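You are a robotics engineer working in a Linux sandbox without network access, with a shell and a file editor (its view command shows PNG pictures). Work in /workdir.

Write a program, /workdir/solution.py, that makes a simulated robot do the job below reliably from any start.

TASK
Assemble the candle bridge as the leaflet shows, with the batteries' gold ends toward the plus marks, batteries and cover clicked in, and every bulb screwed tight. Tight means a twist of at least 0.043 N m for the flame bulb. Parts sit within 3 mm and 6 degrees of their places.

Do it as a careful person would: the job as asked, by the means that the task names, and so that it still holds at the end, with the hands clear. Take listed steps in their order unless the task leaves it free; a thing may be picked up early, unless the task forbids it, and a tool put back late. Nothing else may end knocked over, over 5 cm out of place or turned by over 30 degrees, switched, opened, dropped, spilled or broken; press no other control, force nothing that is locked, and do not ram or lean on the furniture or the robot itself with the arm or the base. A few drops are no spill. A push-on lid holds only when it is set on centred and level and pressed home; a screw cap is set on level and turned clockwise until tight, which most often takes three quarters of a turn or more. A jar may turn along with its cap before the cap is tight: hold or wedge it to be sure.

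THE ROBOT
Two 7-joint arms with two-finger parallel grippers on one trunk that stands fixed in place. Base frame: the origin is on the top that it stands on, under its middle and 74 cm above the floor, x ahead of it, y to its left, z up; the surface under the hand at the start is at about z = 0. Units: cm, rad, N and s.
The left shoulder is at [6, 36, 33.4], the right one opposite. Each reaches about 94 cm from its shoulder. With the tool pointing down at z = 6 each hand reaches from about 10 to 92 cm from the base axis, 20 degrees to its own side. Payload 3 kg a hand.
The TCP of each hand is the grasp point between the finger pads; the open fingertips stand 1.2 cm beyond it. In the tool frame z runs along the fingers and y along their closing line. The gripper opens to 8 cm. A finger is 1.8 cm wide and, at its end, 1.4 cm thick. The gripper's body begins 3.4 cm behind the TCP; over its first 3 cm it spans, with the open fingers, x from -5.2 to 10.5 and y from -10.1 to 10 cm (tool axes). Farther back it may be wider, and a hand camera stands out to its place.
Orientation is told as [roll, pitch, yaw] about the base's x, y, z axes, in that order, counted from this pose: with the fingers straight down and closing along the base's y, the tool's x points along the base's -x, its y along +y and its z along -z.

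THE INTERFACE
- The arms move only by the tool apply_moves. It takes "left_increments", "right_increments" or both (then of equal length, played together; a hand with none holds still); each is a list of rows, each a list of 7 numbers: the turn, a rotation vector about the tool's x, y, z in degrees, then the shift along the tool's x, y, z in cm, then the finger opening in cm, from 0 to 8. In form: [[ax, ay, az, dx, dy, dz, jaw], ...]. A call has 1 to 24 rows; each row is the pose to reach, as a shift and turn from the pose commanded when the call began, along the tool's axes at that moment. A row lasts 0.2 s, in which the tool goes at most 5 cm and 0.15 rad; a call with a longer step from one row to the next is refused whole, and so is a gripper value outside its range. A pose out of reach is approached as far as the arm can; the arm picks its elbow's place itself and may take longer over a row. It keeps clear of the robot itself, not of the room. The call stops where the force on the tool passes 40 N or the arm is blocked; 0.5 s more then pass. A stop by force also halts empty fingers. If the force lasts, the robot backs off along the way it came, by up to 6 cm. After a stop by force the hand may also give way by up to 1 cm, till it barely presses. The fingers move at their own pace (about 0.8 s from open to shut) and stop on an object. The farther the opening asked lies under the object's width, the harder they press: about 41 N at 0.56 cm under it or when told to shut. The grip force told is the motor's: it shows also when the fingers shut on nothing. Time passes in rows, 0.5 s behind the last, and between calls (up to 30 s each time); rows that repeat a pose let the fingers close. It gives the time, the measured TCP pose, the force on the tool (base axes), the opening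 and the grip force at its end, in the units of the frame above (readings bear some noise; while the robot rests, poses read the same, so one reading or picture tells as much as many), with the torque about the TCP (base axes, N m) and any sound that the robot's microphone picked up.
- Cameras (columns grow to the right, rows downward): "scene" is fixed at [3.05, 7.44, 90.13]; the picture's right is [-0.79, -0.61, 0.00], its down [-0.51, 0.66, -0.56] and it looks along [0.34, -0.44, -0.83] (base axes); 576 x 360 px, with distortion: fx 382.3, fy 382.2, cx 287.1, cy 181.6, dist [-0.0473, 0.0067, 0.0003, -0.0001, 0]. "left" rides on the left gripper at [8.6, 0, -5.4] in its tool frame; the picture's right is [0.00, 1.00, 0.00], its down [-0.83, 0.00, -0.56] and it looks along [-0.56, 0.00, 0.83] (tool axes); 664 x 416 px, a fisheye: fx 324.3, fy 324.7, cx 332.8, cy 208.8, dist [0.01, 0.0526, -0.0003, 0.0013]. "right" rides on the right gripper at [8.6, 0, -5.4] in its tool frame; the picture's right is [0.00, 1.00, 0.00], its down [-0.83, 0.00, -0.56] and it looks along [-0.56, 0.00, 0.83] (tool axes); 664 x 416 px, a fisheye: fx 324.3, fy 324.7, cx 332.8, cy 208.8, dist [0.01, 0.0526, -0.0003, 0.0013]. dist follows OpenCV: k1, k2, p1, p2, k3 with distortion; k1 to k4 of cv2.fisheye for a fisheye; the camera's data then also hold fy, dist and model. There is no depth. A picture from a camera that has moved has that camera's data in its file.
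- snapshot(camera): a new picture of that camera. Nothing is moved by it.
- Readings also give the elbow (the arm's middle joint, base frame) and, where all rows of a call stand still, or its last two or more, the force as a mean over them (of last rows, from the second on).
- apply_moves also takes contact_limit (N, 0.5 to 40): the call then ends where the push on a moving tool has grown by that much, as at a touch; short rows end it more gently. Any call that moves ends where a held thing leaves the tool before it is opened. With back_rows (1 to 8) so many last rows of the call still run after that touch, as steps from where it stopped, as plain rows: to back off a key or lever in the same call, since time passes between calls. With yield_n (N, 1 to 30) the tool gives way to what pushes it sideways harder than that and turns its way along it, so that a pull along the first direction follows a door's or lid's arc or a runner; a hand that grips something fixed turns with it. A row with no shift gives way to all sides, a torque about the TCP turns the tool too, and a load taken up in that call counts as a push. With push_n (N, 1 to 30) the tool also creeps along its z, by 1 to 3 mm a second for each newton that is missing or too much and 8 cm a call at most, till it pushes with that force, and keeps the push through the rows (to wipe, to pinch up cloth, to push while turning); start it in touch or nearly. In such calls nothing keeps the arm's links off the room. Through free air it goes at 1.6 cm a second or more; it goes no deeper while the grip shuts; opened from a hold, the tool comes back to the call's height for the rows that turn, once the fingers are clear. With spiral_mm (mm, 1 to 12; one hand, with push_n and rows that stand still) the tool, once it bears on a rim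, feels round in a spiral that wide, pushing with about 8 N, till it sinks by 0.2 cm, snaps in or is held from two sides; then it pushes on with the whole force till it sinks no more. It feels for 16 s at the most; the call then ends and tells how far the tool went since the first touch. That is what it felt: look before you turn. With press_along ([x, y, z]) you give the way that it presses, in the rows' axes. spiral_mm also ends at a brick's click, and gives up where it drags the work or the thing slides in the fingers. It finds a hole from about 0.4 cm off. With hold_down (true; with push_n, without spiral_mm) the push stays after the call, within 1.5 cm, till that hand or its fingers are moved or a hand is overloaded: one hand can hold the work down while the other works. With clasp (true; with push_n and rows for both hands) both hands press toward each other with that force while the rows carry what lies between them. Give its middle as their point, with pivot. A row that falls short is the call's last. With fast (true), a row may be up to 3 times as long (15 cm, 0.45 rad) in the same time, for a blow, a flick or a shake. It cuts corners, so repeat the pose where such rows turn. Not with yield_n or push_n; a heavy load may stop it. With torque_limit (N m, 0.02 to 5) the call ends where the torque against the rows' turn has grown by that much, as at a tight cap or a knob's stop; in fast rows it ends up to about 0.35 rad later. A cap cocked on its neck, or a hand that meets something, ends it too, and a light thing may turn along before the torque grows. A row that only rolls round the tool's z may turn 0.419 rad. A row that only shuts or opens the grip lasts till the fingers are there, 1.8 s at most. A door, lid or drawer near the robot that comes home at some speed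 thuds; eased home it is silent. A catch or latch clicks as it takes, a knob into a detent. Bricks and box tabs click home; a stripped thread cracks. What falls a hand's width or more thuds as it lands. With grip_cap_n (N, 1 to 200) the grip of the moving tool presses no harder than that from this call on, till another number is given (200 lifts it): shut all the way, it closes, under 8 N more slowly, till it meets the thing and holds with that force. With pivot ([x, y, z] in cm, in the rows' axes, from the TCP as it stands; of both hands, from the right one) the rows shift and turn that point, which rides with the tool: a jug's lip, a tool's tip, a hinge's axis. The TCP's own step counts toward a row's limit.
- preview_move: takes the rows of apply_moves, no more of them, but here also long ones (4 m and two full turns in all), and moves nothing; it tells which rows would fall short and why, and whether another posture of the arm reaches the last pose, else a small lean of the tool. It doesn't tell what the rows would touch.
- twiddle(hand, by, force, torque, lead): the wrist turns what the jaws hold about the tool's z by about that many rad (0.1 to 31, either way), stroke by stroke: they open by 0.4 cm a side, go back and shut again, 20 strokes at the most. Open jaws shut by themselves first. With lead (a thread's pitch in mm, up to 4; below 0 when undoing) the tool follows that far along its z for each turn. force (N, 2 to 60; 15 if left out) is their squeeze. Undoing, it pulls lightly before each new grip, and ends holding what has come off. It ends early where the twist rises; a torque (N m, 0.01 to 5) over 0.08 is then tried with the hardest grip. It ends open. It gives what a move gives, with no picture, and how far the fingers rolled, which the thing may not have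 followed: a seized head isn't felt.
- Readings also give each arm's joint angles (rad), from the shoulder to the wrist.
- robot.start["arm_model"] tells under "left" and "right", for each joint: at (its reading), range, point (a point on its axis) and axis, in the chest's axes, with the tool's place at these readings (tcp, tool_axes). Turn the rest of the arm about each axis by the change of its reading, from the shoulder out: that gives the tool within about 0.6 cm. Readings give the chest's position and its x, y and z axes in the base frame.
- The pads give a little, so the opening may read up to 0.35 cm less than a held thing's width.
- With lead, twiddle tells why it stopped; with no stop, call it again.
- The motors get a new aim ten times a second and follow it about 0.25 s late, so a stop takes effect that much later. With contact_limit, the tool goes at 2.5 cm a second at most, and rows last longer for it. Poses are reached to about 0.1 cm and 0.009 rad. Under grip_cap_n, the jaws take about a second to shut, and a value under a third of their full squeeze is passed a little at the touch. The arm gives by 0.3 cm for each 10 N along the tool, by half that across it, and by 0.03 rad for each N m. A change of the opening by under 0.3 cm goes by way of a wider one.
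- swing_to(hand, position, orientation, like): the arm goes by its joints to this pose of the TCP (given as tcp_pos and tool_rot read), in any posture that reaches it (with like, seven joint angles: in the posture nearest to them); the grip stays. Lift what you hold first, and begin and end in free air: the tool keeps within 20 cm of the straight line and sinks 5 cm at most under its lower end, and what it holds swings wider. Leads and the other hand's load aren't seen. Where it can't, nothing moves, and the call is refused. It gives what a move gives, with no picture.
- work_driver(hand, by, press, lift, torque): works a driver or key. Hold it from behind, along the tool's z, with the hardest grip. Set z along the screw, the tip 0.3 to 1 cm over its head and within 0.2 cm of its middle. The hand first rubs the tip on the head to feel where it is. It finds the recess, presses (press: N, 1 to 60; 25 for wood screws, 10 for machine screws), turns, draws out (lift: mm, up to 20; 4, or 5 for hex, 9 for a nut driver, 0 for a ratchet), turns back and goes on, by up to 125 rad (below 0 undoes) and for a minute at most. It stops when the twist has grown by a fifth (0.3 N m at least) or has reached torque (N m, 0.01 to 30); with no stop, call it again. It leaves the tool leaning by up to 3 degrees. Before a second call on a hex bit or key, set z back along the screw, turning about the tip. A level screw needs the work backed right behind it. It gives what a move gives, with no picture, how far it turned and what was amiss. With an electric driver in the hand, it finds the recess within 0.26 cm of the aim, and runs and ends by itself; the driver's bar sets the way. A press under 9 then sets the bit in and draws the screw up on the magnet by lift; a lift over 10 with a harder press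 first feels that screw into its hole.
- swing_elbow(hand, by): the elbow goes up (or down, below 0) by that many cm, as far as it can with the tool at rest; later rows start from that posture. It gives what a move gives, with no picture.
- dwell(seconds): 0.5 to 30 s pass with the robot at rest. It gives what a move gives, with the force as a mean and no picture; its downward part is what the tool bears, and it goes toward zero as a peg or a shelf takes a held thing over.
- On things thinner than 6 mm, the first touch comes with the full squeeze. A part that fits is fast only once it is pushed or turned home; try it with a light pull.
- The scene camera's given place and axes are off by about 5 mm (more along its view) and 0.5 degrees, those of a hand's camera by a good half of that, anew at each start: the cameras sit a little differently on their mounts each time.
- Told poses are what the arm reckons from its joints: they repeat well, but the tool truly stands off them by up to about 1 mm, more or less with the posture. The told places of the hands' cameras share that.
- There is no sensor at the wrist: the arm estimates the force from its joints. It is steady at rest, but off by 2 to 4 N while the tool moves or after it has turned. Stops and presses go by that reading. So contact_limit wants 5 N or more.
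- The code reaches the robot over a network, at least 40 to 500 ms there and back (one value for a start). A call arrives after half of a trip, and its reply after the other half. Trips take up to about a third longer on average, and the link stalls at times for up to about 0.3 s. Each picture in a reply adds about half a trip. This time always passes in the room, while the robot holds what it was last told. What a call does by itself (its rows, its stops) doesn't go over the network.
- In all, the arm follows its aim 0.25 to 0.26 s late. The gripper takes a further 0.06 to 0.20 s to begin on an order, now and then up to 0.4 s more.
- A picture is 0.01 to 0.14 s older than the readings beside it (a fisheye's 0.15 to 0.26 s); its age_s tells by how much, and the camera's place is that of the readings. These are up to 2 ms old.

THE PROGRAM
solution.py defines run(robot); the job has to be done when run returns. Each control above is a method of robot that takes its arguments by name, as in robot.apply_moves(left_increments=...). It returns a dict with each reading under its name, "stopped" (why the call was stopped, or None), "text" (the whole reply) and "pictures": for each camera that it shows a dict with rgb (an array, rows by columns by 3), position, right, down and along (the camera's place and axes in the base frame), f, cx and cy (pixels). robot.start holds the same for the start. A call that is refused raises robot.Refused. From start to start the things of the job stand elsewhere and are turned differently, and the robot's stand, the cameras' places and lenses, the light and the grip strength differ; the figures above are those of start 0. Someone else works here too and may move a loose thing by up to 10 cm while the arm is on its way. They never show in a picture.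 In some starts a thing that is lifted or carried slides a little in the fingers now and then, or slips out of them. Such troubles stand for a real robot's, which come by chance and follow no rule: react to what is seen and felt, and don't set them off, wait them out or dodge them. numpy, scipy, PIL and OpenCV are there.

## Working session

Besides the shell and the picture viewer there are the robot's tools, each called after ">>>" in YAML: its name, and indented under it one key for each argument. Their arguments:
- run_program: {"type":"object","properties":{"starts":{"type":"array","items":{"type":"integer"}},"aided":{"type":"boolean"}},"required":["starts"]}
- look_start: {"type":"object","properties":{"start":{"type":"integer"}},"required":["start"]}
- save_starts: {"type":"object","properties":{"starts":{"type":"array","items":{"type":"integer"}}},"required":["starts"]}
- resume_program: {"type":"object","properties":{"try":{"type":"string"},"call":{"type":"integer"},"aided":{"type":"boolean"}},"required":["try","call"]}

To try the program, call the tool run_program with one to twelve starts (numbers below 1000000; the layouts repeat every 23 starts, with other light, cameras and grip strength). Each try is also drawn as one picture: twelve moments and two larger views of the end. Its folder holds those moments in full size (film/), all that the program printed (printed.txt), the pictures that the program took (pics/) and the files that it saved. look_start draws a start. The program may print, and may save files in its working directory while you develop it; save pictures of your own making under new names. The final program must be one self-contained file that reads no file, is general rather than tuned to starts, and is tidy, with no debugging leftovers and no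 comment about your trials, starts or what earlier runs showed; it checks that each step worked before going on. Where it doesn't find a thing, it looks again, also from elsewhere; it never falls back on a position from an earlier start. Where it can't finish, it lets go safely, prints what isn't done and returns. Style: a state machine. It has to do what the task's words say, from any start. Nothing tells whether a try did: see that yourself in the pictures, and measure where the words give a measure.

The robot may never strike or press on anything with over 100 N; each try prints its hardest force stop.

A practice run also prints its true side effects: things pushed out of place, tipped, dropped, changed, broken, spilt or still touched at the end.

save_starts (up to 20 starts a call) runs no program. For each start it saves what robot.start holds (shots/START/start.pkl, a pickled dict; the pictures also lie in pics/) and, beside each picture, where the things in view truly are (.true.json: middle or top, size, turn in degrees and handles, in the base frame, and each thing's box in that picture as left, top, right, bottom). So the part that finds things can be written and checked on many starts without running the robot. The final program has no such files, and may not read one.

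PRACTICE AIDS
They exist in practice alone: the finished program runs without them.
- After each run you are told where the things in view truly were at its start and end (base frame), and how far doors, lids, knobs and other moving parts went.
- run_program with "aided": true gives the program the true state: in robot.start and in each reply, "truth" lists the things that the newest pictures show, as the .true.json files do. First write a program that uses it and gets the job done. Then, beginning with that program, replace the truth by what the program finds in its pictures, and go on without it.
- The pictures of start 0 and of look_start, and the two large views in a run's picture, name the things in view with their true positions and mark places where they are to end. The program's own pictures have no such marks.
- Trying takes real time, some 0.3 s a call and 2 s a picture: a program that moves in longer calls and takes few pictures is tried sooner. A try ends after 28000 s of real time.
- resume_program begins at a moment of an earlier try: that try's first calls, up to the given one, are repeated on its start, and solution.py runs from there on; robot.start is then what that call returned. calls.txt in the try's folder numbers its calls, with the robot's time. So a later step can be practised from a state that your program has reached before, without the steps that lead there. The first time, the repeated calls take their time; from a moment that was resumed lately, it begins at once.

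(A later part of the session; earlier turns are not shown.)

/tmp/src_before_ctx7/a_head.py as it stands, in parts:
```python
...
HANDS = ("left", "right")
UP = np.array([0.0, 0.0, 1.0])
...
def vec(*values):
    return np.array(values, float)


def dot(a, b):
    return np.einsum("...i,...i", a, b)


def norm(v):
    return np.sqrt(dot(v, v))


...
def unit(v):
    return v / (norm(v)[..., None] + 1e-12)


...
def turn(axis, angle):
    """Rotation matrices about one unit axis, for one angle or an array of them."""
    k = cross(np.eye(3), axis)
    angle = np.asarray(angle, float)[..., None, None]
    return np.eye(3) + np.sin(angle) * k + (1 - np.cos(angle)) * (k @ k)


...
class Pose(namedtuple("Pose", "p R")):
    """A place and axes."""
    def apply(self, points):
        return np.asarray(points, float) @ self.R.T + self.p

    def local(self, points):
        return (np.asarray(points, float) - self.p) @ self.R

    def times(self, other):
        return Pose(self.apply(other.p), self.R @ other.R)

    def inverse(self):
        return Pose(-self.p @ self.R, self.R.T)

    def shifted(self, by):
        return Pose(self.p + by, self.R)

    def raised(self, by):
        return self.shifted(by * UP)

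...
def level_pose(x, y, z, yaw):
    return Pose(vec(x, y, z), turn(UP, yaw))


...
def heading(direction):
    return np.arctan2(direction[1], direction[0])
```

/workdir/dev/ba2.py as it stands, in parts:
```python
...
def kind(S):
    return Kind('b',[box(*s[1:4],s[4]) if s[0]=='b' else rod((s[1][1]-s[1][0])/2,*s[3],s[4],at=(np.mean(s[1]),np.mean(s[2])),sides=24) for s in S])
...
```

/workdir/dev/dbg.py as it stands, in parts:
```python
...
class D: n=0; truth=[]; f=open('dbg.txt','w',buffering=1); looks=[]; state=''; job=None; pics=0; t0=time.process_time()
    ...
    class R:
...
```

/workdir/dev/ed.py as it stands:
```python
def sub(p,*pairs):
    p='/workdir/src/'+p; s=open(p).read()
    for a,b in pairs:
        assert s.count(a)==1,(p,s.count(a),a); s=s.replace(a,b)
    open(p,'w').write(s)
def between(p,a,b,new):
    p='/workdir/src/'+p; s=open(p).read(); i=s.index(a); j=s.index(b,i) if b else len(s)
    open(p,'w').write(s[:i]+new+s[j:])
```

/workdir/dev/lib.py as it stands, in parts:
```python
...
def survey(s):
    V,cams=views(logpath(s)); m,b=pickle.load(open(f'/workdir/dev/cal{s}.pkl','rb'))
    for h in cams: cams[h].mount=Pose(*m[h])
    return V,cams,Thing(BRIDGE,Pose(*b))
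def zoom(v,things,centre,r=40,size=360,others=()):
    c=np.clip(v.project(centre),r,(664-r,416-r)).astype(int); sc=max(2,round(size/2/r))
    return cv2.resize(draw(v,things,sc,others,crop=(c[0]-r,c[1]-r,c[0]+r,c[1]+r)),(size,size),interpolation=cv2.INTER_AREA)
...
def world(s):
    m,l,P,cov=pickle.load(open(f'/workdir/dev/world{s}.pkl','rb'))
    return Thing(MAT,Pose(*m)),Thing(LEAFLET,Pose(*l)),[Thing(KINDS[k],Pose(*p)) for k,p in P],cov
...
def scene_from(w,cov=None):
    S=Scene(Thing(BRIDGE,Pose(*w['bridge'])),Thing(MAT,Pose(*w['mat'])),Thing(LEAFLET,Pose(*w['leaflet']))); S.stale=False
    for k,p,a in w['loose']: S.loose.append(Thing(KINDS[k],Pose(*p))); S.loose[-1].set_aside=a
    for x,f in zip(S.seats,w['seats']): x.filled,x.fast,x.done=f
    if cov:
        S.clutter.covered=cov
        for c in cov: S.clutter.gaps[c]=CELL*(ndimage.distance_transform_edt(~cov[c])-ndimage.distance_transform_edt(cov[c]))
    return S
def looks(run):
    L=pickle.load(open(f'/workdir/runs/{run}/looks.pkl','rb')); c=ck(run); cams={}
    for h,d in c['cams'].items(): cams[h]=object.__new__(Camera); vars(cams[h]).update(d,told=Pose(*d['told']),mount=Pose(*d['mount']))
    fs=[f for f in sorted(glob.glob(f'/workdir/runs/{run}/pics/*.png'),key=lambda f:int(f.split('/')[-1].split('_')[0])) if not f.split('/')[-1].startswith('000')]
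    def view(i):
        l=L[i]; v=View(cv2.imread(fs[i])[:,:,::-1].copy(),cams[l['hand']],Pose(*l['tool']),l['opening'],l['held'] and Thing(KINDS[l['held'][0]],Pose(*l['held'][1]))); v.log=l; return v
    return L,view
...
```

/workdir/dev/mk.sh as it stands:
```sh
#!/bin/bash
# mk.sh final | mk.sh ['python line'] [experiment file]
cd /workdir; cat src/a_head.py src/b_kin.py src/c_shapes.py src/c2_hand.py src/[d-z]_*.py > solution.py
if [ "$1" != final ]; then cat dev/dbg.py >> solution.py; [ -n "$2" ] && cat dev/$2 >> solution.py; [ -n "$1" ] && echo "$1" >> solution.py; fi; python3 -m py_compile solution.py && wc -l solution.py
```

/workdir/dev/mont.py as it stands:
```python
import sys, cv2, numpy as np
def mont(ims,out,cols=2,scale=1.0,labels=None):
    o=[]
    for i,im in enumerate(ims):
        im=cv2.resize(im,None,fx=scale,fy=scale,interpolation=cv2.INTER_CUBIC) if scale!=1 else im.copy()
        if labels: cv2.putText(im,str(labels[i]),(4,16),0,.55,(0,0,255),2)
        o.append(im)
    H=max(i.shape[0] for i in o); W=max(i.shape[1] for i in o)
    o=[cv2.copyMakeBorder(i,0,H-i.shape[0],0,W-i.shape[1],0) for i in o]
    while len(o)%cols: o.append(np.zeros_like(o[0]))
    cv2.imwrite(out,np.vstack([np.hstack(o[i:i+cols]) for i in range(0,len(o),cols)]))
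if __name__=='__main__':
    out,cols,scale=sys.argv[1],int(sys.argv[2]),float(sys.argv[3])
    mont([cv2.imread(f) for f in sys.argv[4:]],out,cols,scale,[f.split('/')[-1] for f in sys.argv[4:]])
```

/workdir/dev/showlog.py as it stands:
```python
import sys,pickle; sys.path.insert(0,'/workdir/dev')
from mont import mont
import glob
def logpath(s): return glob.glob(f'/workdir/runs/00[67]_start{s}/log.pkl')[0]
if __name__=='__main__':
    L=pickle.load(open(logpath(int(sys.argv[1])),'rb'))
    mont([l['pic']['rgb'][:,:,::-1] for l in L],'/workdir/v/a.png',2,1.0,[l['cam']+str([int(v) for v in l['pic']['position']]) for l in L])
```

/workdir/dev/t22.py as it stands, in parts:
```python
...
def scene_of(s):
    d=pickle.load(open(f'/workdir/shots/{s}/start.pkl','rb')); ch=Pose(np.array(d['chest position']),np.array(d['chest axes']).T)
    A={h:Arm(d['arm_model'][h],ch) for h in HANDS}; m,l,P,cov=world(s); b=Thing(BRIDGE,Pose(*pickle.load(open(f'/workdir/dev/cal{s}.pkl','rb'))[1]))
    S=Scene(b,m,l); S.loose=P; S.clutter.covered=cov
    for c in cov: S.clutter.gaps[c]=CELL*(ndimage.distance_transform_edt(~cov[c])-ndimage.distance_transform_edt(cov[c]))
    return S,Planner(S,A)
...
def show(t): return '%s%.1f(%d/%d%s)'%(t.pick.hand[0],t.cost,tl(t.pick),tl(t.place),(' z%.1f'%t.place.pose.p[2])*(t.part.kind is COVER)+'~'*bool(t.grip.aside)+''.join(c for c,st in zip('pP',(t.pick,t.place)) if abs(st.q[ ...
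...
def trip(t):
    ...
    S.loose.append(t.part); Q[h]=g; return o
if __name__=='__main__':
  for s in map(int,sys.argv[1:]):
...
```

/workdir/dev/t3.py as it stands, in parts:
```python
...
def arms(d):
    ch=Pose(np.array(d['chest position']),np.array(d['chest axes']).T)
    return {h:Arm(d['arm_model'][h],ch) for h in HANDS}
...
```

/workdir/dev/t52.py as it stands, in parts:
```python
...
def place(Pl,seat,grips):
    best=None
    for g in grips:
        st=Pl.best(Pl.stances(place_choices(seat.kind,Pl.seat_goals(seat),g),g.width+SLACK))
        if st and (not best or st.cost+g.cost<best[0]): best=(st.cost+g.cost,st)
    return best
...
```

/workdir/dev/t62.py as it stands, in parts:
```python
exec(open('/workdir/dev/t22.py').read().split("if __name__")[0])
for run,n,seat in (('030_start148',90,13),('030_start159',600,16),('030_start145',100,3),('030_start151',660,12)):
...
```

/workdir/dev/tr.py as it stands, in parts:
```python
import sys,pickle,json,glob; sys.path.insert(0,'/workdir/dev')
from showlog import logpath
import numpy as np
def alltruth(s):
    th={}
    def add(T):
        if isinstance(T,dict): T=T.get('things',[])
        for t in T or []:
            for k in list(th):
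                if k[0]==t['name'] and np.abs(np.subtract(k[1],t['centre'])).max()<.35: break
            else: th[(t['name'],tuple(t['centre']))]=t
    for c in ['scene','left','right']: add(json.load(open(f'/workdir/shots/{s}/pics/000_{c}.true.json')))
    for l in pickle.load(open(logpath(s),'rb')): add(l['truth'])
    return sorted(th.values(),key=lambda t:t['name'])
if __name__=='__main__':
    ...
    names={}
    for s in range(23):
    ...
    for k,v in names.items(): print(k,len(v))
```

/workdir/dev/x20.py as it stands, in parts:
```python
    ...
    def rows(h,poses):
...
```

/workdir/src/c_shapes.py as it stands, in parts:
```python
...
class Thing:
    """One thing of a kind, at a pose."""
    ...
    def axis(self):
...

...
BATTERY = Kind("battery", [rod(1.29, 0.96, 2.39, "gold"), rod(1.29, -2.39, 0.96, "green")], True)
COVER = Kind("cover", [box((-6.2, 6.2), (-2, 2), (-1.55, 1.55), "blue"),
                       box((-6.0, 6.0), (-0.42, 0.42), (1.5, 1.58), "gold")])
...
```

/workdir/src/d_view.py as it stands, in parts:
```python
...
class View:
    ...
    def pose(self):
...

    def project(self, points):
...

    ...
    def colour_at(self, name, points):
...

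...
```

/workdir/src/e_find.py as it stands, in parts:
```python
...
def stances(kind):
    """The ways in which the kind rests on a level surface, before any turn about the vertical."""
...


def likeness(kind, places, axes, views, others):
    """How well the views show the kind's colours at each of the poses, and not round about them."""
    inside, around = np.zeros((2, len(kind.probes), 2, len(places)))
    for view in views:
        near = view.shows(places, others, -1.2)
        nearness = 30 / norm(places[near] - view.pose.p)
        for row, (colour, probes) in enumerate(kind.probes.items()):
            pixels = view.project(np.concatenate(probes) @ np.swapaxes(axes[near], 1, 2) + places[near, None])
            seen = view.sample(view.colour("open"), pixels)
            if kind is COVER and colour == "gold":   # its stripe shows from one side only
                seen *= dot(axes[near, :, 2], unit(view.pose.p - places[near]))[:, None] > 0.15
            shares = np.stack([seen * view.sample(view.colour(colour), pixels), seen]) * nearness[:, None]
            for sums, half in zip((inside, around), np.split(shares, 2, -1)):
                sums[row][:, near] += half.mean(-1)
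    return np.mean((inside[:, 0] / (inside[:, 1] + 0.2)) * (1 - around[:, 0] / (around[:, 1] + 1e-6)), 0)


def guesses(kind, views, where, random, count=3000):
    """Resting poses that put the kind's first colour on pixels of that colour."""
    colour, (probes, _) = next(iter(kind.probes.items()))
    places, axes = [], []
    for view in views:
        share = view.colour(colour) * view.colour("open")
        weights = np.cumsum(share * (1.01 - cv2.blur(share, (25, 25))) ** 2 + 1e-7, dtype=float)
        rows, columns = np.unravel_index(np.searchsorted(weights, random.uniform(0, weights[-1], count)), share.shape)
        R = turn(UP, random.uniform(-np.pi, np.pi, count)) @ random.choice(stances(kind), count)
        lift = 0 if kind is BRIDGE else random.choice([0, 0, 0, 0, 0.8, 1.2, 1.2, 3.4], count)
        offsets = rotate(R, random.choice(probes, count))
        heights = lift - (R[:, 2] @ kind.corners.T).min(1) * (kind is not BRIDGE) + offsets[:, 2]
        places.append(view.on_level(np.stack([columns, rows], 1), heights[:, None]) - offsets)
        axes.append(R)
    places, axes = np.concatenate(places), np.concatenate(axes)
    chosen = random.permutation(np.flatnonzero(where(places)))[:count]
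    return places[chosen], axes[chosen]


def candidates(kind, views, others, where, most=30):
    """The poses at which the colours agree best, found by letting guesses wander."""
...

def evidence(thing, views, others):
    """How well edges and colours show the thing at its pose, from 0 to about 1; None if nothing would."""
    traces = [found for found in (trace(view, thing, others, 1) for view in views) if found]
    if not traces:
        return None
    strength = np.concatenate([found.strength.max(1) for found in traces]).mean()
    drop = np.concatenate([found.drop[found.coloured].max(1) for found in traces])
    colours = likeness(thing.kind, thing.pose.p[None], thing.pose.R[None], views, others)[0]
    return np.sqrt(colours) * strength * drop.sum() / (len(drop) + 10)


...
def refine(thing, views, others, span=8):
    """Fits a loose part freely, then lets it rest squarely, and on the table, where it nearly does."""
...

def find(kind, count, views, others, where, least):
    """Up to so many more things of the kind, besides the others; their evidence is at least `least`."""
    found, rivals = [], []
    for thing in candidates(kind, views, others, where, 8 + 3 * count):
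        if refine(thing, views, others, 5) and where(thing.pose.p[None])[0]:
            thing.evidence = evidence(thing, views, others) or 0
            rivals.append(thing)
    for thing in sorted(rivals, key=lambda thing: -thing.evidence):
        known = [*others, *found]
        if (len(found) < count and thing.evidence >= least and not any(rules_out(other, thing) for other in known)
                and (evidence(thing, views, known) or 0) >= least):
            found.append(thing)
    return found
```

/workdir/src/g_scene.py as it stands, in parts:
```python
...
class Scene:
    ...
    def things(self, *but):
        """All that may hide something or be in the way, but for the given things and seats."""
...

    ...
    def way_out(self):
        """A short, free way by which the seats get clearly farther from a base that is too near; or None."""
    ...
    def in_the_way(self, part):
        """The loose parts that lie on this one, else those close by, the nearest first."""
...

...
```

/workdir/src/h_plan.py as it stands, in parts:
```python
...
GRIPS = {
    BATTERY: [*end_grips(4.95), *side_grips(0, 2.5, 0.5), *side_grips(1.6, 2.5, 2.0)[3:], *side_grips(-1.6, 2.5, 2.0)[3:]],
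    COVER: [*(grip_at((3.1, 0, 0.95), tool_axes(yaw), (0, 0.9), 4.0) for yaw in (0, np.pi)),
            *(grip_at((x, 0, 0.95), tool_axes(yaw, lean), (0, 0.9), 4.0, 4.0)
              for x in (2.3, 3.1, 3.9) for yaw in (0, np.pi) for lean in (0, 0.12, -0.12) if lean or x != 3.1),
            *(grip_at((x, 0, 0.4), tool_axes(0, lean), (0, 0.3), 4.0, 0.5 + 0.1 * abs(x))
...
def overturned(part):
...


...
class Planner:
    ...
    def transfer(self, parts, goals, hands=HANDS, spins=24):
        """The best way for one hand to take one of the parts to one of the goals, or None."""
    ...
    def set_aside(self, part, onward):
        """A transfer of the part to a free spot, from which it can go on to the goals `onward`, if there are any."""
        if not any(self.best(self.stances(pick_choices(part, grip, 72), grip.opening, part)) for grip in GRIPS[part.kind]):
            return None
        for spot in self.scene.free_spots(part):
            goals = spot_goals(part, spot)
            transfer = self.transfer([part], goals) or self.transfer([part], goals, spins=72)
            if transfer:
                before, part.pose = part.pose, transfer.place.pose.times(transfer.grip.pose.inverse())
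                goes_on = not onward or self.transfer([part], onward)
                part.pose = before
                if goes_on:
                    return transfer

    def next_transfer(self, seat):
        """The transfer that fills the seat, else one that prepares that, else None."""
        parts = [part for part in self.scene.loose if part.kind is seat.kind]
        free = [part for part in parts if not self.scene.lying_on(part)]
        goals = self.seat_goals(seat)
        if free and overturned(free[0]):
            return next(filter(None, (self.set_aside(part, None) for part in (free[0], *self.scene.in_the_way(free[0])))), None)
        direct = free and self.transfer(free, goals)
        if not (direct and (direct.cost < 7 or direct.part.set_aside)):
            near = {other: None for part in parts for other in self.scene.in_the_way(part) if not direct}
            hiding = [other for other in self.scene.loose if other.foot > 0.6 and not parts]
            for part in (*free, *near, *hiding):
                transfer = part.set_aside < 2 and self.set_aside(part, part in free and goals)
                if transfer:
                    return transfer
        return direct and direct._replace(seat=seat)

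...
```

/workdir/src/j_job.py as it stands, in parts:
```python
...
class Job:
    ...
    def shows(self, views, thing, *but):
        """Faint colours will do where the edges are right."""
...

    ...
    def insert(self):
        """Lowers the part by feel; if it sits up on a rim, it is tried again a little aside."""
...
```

```bash
cd /workdir && export OMP_NUM_THREADS=1 OPENBLAS_NUM_THREADS=1 && sleep 30; cat /tmp/a.txt; cat > dev/t64.py <<'E'
exec(open('/workdir/dev/lib.py').read())
def stripe(t,V,O):
    xs=np.linspace(-5.5,5.5,12); rows=[]
    for v in V:
        P=t.pose.apply([[[x,y,1.56] for x in xs] for y in (0,-1.2,1.2)])
        ok=v.shows(P.reshape(-1,3),O).reshape(3,-1).all(0)&(dot(unit(v.pose.p-P[0]),t.axis)>.3)
        if ok.any(): rows.append(np.stack([v.colour_at('gold',P[0]),v.colour_at('blue',P[0]),v.colour_at('blue',P[1:]).mean(0)],1)[ok])
    return np.vstack(rows).mean(0).round(2),len(np.vstack(rows))
ims=[]
for s in range(23):
    V,cams,b=survey(s); m,l,P,cov=world(s); print(s,stripe(P[0],V,[b,l]),P[0].pose.p.round(1),flush=True)
for run,k in (('030_start153',53),('030_start153',62),('030_start141',66),('030_start141',83),('030_start141',55),('030_start139',58),('030_start139',69)):
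    L,view=looks(run); S=scene_from(L[k]['world']); V=[view(i) for i in range(k,k+8)]; S.loose=[]
    t=find(COVER,1,V,S.things(),S.on_workplace,.1)[0]
    t.pose=level_pose(*t.pose.p[:2],1.55,heading(t.pose.R[:,0])); refine(t,V,S.things())
    print(run,k,{t['tilt'] for l in L[k:k+8] for t in l['truth'] if t['name']=='battery cover'},stripe(t,V,S.things()))
    v=min(V,key=lambda v:norm(v.project(t.pose.p)-(332,150))); ims.append(zoom(v,[],t.pose.p,70,280))
cv2.imwrite('/tmp/m.png',np.vstack([np.hstack(ims[:4]),np.hstack(ims[4:]+[ims[0]*0])]))
E
python3 dev/t64.py
```

```text
030_start153 53 set() [(0.29, 157, -0.1), (0.16, 81, -0.6), (0.17, 22, -0.1), (0.23, 102, -0.9)]
030_start153 62 set() [(0.26, 179, -0.0), (0.12, 90, 0.0), (0.14, 0, 0.0), (0.15, 90, 0.0)]
030_start141 66 set() [(0.4, 180, -0.0), (0.25, 90, 0.0), (0.23, 0, 0.0), (0.19, 90, 0.0)]
030_start141 83 set() [(0.26, 90, 0.0), (0.31, 180, 0.0), (0.24, 98, -0.2), (0.18, 0, 0.0)]
030_start141 55 set() [(0.28, 0, 0.0), (0.19, 78, -0.6), (0.22, 179, 0.0), (0.11, 77, -0.9)]
030_start139 58 set() [(0.4, 0, 0.0), (0.17, 78, -0.6), (0.33, 180, 0.0), (0.25, 104, -0.9)]
030_start139 69 set() [(0.33, 0, 0.0), (0.15, 75, -1.1), (0.24, 179, 0.0), (0.21, 104, -1.2)]
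0 (array([0.5 , 0.  , 0.97], dtype=float32), 47) [  9.7 -75.4   1.6]
1 (array([0.48, 0.  , 0.88], dtype=float32), 42) [ 24.9 -43.5   1.6]
2 (array([0.45, 0.  , 0.99], dtype=float32), 39) [ 27.9 -36.7   1.6]
3 (array([0.67, 0.  , 0.99], dtype=float32), 41) [ 31.4 -43.8   1.6]
4 (array([0.92, 0.  , 1.  ], dtype=float32), 49) [13.8 -5.   1.6]
5 (array([0.74, 0.  , 1.  ], dtype=float32), 58) [ 30.3 -70.9   1.6]
6 (array([0.65, 0.02, 0.93], dtype=float32), 48) [ 21.2 -41.9   1.5]
7 (array([0.7, 0. , 1. ], dtype=float32), 51) [ 28.4 -33.2   1.6]
8 (array([0.65, 0.  , 0.93], dtype=float32), 47) [ 14.5 -49.4   1.6]
9 (array([0.67, 0.  , 1.  ], dtype=float32), 46) [ 10.5 -13.    1.6]
10 (array([0.6 , 0.  , 0.97], dtype=float32), 46) [ 32.3 -44.    1.6]
11 (array([0.92, 0.  , 1.  ], dtype=float32), 51) [18.2  6.3  1.6]
12 (array([0.69, 0.01, 0.88], dtype=float32), 42) [ 27.3 -57.    1.5]
13 (array([0.77, 0.  , 0.94], dtype=float32), 36) [ 23.4 -44.4   1.6]
14 (array([0.85, 0.  , 1.  ], dtype=float32), 41) [ 11.2 -13.9   1.5]
15 (array([0.4 , 0.  , 0.99], dtype=float32), 41) [ 25.1 -35.8   1.6]
16 (array([0.74, 0.  , 1.  ], dtype=float32), 49) [ 28.1 -68.8   1.6]
17 (array([0.55, 0.  , 1.  ], dtype=float32), 39) [ 17.6 -51.7   1.6]
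18 (array([0.59, 0.  , 0.97], dtype=float32), 54) [ 25.8 -86.4   1.6]
19 (array([0.26, 0.  , 0.99], dtype=float32), 48) [ 29.  -35.4   1.5]
20 (array([0.65, 0.  , 1.  ], dtype=float32), 41) [ 30.4 -31.7   1.6]
21 (array([0.54, 0.  , 0.99], dtype=float32), 51) [ 27.4 -30.    1.6]
22 (array([0.67, 0.  , 1.  ], dtype=float32), 42) [ 27.8 -66.    1.5]
030_start153 53 set() (array([0.  , 0.96, 0.99], dtype=float32), 60)
030_start153 62 set() (array([0.  , 0.97, 0.98], dtype=float32), 64)
030_start141 66 set() (array([0.  , 0.96, 0.97], dtype=float32), 60)
030_start141 83 set() (array([0.  , 0.99, 0.99], dtype=float32), 48)
030_start141 55 set() (array([0.6 , 0.  , 0.92], dtype=float32), 70)
030_start139 58 set() (array([0.52, 0.  , 0.99], dtype=float32), 47)
030_start139 69 set() (array([0.64, 0.  , 0.92], dtype=float32), 48)
```

```bash
cd /workdir && export OMP_NUM_THREADS=1 OPENBLAS_NUM_THREADS=1 && python3 - <<'E'
import sys; sys.path.insert(0,'dev')
from ed import *
sub('e_find.py',
('''            if kind is COVER and colour == "gold":   # its stripe shows from one side only
                seen *= dot(axes[near, :, 2], unit(view.pose.p - places[near]))[:, None] > 0.15
''',''),
('''def evidence(thing, views, others):''','''def top_agrees(cover, views, others):
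    """How well the middle line of the cover's upper face has its colour: it is blue, unless the stripe is on top."""
    face = max((vec(0, 0, 1.56), vec(0, 0, -1.56), vec(0, 2, 0), vec(0, -2, 0)), key=lambda face: unit(face) @ cover.pose.R[2])
    points = cover.pose.apply(np.linspace(vec(-5, 0, 0), vec(5, 0, 0), 11) + face)
    blue = np.concatenate([view.colour_at("blue", points)[view.shows(points, others)] for view in views])
    return (np.abs(blue - (face[2] > 0)).sum() + 1) / (len(blue) + 1)


def evidence(thing, views, others):'''),
('''    return np.sqrt(colours) * strength * drop.sum() / (len(drop) + 10)
''','''    if thing.kind is COVER:
        colours *= top_agrees(thing, views, others)
    return np.sqrt(colours) * strength * drop.sum() / (len(drop) + 10)
'''),
('''def find(kind, count, views, others, where, least):''','''def rolled_over(cover):
    """The cover at the same place on each of its other long faces."""
    covers = [Thing(COVER, Pose(cover.pose.p, cover.pose.R @ roll)) for roll in stances(COVER)[1:4]]
    return [Thing(COVER, other.pose.raised(cover.foot - other.foot)) for other in covers]


def find(kind, count, views, others, where, least):'''),
('''    found, rivals = [], []
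    for thing in candidates(kind, views, others, where, 8 + 3 * count):
        if refine(thing, views, others, 5) and where(thing.pose.p[None])[0]:
            thing.evidence = evidence(thing, views, others) or 0
            rivals.append(thing)
    for thing''','''    def rated(things):
        things = [thing for thing in things if refine(thing, views, others, 5) and where(thing.pose.p[None])[0]]
        for thing in things:
            thing.evidence = evidence(thing, views, others) or 0
        return things

    found, rivals = [], rated(candidates(kind, views, others, where, 8 + 3 * count))
    if kind is COVER:
        rivals += rated(other for cover in rivals[:3] for other in rolled_over(cover))
    for thing'''),
('''        R = turn(UP, random.uniform(-np.pi, np.pi, count)) @ random.choice(stances(kind), count)
''','''        R = turn(UP, random.uniform(-np.pi, np.pi, count)) @ random.choice(ways, count)
'''),
('''    places, axes = [], []
    for view in views:
        share''','''    ways, places, axes = stances(kind) + [np.eye(3)] * 20 * (kind is COVER), [], []   # a cover mostly stands upright
    for view in views:
        share'''))
E
cat > dev/t63.py <<'E'
exec(open('/workdir/dev/lib.py').read())
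def desc(c): return (round(float(c.evidence),2),int(np.degrees(np.arccos(c.axis[2].clip(-1,1)))),round(float(c.foot),1))
if sys.argv[1]=='drop':
  for run,k in (('030_start153',53),('030_start153',62),('030_start141',66),('030_start141',83),('030_start141',55),('030_start139',58),('030_start139',69)):
    L,view=looks(run); S=scene_from(L[k]['world']); V=[view(i) for i in range(k,k+8)]; S.loose=[]
    t=find(COVER,1,V,S.things(),S.on_workplace,.1)
    print(run,k,[(desc(c),c.pose.p.round(1)) for c in t],flush=True)
else:
  for s in map(int,sys.argv[1:]):
    V,cams,b=survey(s); m,l,P,cov=world(s); where=lambda p:np.all((m.pose.local(p)[:,:2]>(-46,-54))&(m.pose.local(p)[:,:2]<(37,45)),1)
    t0=time.time(); t=find(COVER,1,V,[b,l],where,.1); print(s,[(round(norm(c.pose.p-P[0].pose.p),2),desc(c)) for c in t],round(time.time()-t0),flush=True)
E
(python3 dev/t63.py drop > /tmp/a.txt 2>&1; python3 dev/t63.py $(seq 15 22) >> /tmp/a.txt 2>&1 ) & python3 dev/t63.py $(seq 0 14); wait; cat /tmp/a.txt
```

```text
0 [(np.float64(0.0), (0.39, 0, 0.0))] 3
1 [(np.float64(0.02), (0.34, 0, -0.0))] 3
2 [(np.float64(0.0), (0.38, 0, 0.0))] 3
3 [(np.float64(0.0), (0.44, 0, 0.0))] 2
4 [(np.float64(0.0), (0.52, 0, 0.0))] 3
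5 [(np.float64(0.0), (0.5, 0, 0.0))] 3
6 [(np.float64(0.0), (0.38, 0, 0.0))] 3
7 [(np.float64(0.0), (0.46, 0, 0.0))] 3
8 [(np.float64(0.0), (0.4, 0, 0.0))] 3
9 [(np.float64(0.0), (0.43, 0, 0.0))] 3
10 [(np.float64(0.0), (0.36, 0, 0.0))] 3
11 [(np.float64(0.0), (0.47, 0, 0.0))] 3
12 [(np.float64(0.0), (0.35, 0, 0.0))] 3
13 [(np.float64(0.0), (0.42, 0, -0.0))] 2
14 [(np.float64(0.0), (0.49, 0, 0.0))] 3
030_start153 53 [((0.25, 179, 0.0), array([ 29. , -25.9,   1.6]))]
030_start153 62 [((0.28, 179, 0.0), array([ 29. , -25.9,   1.6]))]
030_start141 66 [((0.4, 179, 0.0), array([ 18. , -21.6,   1.6]))]
030_start141 83 [((0.31, 179, 0.0), array([17.7,  3.5,  1.6]))]
030_start141 55 [((0.27, 0, -0.0), array([ 23.6, -15.9,   1.5]))]
030_start139 58 [((0.4, 0, 0.0), array([ 24.9, -43.7,   1.6]))]
030_start139 69 [((0.33, 0, 0.0), array([ 25.8, -43.2,   1.6]))]
15 [(np.float64(0.01), (0.39, 0, 0.0))] 3
16 [(np.float64(0.0), (0.63, 0, 0.0))] 3
17 [(np.float64(0.0), (0.42, 0, 0.0))] 2
18 [(np.float64(0.0), (0.4, 0, 0.0))] 3
19 [(np.float64(0.0), (0.34, 0, 0.0))] 3
20 [(np.float64(0.0), (0.4, 0, 0.0))] 3
21 [(np.float64(0.0), (0.38, 0, 0.0))] 3
22 [(np.float64(0.0), (0.43, 0, 0.0))] 3
```

```bash
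cd /workdir && export OMP_NUM_THREADS=1 OPENBLAS_NUM_THREADS=1 && cat > dev/t65.py <<'E'
exec(open('/workdir/dev/t22.py').read().split("if __name__")[0])
for s in map(int,sys.argv[1:]):
  for roll in (2,1):
    S,Pl=scene_of(s); by=S.way_out()
    if by is not None: S.bridge.pose=S.bridge.pose.shifted(by)
    S.loose=[p for p in S.loose if p.kind is not BATTERY]; S.seats[0].filled=S.seats[1].filled=True
    c=[p for p in S.loose if p.kind is COVER][0]; c.pose=rolled_over(c)[roll-1].pose; out=''; t0=time.time(); Q={h:Pl.arms[h].parked for h in HANDS}; hops=[]; TT=[0]
    for i in range(5):
        t=Pl.next_transfer(S.seats[2])
        if not t: out+=' NONE'; break
        out+=' [%s %s g%d]'%(t.part.kind.name[:3],show(t),[g is t.grip for g in GRIPS[t.part.kind]].index(True))+trip(t)
        if t.seat: out+=' OK'; break
        t.part.set_aside+=not overturned(t.part); t.part.pose=t.place.pose.times(t.grip.pose.inverse())
    print(s,roll,'%.0fs'%(time.time()-t0),out,flush=True)
E
(python3 dev/t65.py 3 7 15 20 6 > /tmp/a.txt 2>&1 ) & python3 dev/t65.py 0 1 4 5 10 ; wait; cat /tmp/a.txt
```

```text
0 2 48s  [cov r4.2(45/45 z6.5) g87] NONE
0 1 11s  [cov r6.9(45/45 z6.5P) g91] [cov r3.0(45/45 z2.2) g25] [cov r7.0(0/0 z5.3p) g0] OK
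1 2 20s  [cov r5.2(45/45 z6.5) g87] [cov r6.9(59/29 z2.3~) g55] [cov r3.2(0/0 z5.2) g0] OK
1 1 13s  [cov r5.2(45/45 z6.5) g91] [cov l10.8(89/0 z3.5~pP) g61] [cov r3.0(0/0 z5.2) g0] OK
4 2 8s  [cov l4.6(45/45 z6.5) g87] [cov r6.6(45/45 z2.2) g25] [cov l3.3(0/0 z5.3) g1] OK
4 1 12s  [cov l4.1(45/45 z6.5) g89] [cov l6.4(45/45 z2.2~) g40] [cov l3.5(0/0 z5.3) g0] OK
5 2 6s  [cov r3.7(45/45 z6.5) g87] [cov l5.8(59/29 z2.3p) g20] [cov l3.3(0/0 z5.1) g0] OK
5 1 13s  [cov r3.8(45/45 z6.5) g89] [cov r8.4(47/45 z2.2~) g77] [cov l6.0(17/0 z5.1~) g59] OK
10 2 8s  [cov r4.0(45/45 z6.5) g87] [cov l8.0(45/45 z2.2~) g48] [cov l3.9(0/0 z5.3) g0] OK
10 1 3s  [cov r3.3(45/45 z6.5) g89] [cov l3.1(59/29 z2.3) g23] [cov l3.9(0/0 z5.3) g0] OK
3 2 3s  [cov r3.2(45/45 z6.5) g87] [cov l3.7(45/45 z2.2) g21] [cov l3.1(0/0 z5.3) g0] OK
3 1 3s  [cov r2.9(45/45 z6.5) g89] [cov l3.1(45/45 z2.2) g21] [cov l3.1(0/0 z5.3) g0] OK
7 2 3s  [cov r4.2(45/45 z6.5) g87] [cov l3.7(59/29 z2.3) g20] [cov l3.0(0/0 z5.2) g1] OK
7 1 6s  [cov l3.6(45/45 z6.5) g91] [cov l5.4(59/29 z2.3) g28] [cov l4.9(0/0 z5.2~) g31] OK
15 2 10s  [cov r3.5(45/45 z6.5) g87] [cov r13.1(47/45 z2.2~p) g68] [cov r3.2(0/0 z5.3) g1] OK
15 1 6s  [cov r3.6(45/45 z6.5) g89] [cov l5.8(47/45 z2.2~) g69] [cov r3.2(0/0 z5.3) g1] OK
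20 2 7s  [cov r4.4(45/45 z6.5) g87] [cov r6.7(47/45 z2.2~) g77] [cov l3.4(0/0 z5.3) g1] OK
20 1 3s  [cov r3.6(45/45 z6.5) g89] [cov l3.9(59/29 z2.3) g23] [cov l3.4(0/0 z5.3) g1] OK
6 2 39s  [cov r3.3(45/45 z6.5) g87] NONE
6 1 8s  [cov r3.4(45/45 z6.5) g89] [cov r5.0(90/0 z3.5) g1] [cov l2.9(0/0 z5.2) g1] OK
```

```bash
cd /workdir && export OMP_NUM_THREADS=1 OPENBLAS_NUM_THREADS=1 && python3 - <<'E'
import sys; sys.path.insert(0,'dev')
from ed import *
sub('h_plan.py',
('''                goes_on = not onward or self.transfer([part], onward)
''','''                goes_on = self.set_aside(part, onward) if overturned(part) else not onward or self.transfer([part], onward)
'''),
('''        if free and overturned(free[0]):
            return next(filter(None, (self.set_aside(part, None) for part in (free[0], *self.scene.in_the_way(free[0])))), None)
''',''))
E
(python3 dev/t65.py 3 15 6 > /tmp/a.txt 2>&1 ) & timeout 560 python3 dev/t65.py 0 1 5  ; wait; cat /tmp/a.txt
```

```text
0 2 65s  [cov r3.1(45/45 z6.5) g87] [cov r11.7(47/45 z2.2~p) g69] [cov r6.2(17/0 z5.3~) g58] OK
0 1 19s  [cov r6.9(45/45 z6.5P) g91] [cov r3.0(45/45 z2.2) g25] [cov r7.0(0/0 z5.3p) g0] OK
1 2 55s  [cov r5.2(45/45 z6.5) g87] [cov r6.9(59/29 z2.3~) g55] [cov r3.2(0/0 z5.2) g0] OK
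1 1 34s  [cov r5.2(45/45 z6.5) g91] [cov l10.8(89/0 z3.5~pP) g61] [cov r3.0(0/0 z5.2) g0] OK
5 2 17s  [cov r3.7(45/45 z6.5) g87] [cov l5.8(59/29 z2.3p) g20] [cov l3.3(0/0 z5.1) g0] OK
5 1 52s  [cov r3.8(45/45 z6.5) g89] [cov r8.4(47/45 z2.2~) g77] [cov l6.0(17/0 z5.1~) g59] OK
3 2 6s  [cov r3.2(45/45 z6.5) g87] [cov l3.7(45/45 z2.2) g21] [cov l3.1(0/0 z5.3) g0] OK
3 1 7s  [cov r2.9(45/45 z6.5) g89] [cov l3.1(45/45 z2.2) g21] [cov l3.1(0/0 z5.3) g0] OK
15 2 18s  [cov r3.5(45/45 z6.5) g87] [cov r13.1(47/45 z2.2~p) g68] [cov r3.2(0/0 z5.3) g1] OK
15 1 14s  [cov r3.6(45/45 z6.5) g89] [cov l5.8(47/45 z2.2~) g69] [cov r3.2(0/0 z5.3) g1] OK
6 2 124s  [cov r3.2(45/45 z6.5) g87] [cov r10.9(47/45 z2.2~p) g68] [cov l3.3(0/0 z5.2) g1] OK
6 1 16s  [cov r3.4(45/45 z6.5) g89] [cov r5.0(90/0 z3.5) g1] [cov l2.9(0/0 z5.2) g1] OK
```

```bash
cd /workdir && export OMP_NUM_THREADS=1 OPENBLAS_NUM_THREADS=1 && (python3 dev/t22.py 13 17 > /tmp/a.txt 2>&1 ) & cd /workdir; export OMP_NUM_THREADS=1 OPENBLAS_NUM_THREADS=1; timeout 560 python3 dev/t22.py 10 11 ; wait; cat /tmp/a.txt; dev/mk.sh
```

```text
10 36s 12s [16 13  3  1  1  1  1]  |bat r r4.7(30/0~) |cov l6.5(17/0 z5.3~) |dri r l l l l |sle l l r l l |bul l l l l l2.6(14/15)
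11 43s 9s [19 13  1  1  1  0  1]  |bat r l6.7(0/30) |cov r3.2(0/0 z5.3) |dri r r r l [sle l0.0(0/0)] l |sle l l l r r |bul r l l l2.8(35/29) NONE
13 63s 10s [20 17  0  1  0  0  2]  |bat l l6.8(15/33) |cov [cov r5.6(17/0 z3.5~)] l3.1(0/0 z5.3) |dri l r r l2.9(14/15~) [sle r0.5(16/0)] r |sle l l r r r3.3(30/60) |bul l l r l r2.5(29/30)
17 52s 15s [20 16  0  1  1  0  2]  |bat r r4.3(9/0) |cov [cov r4.2(30/29 z2.3)] l3.1(0/0 z5.3) |dri r l l l [sle l0.1(0/0)] [bul r0.1(0/0)] NONE |sle r l l l r2.8(30/59) |bul r l r l r
2193 solution.py
```

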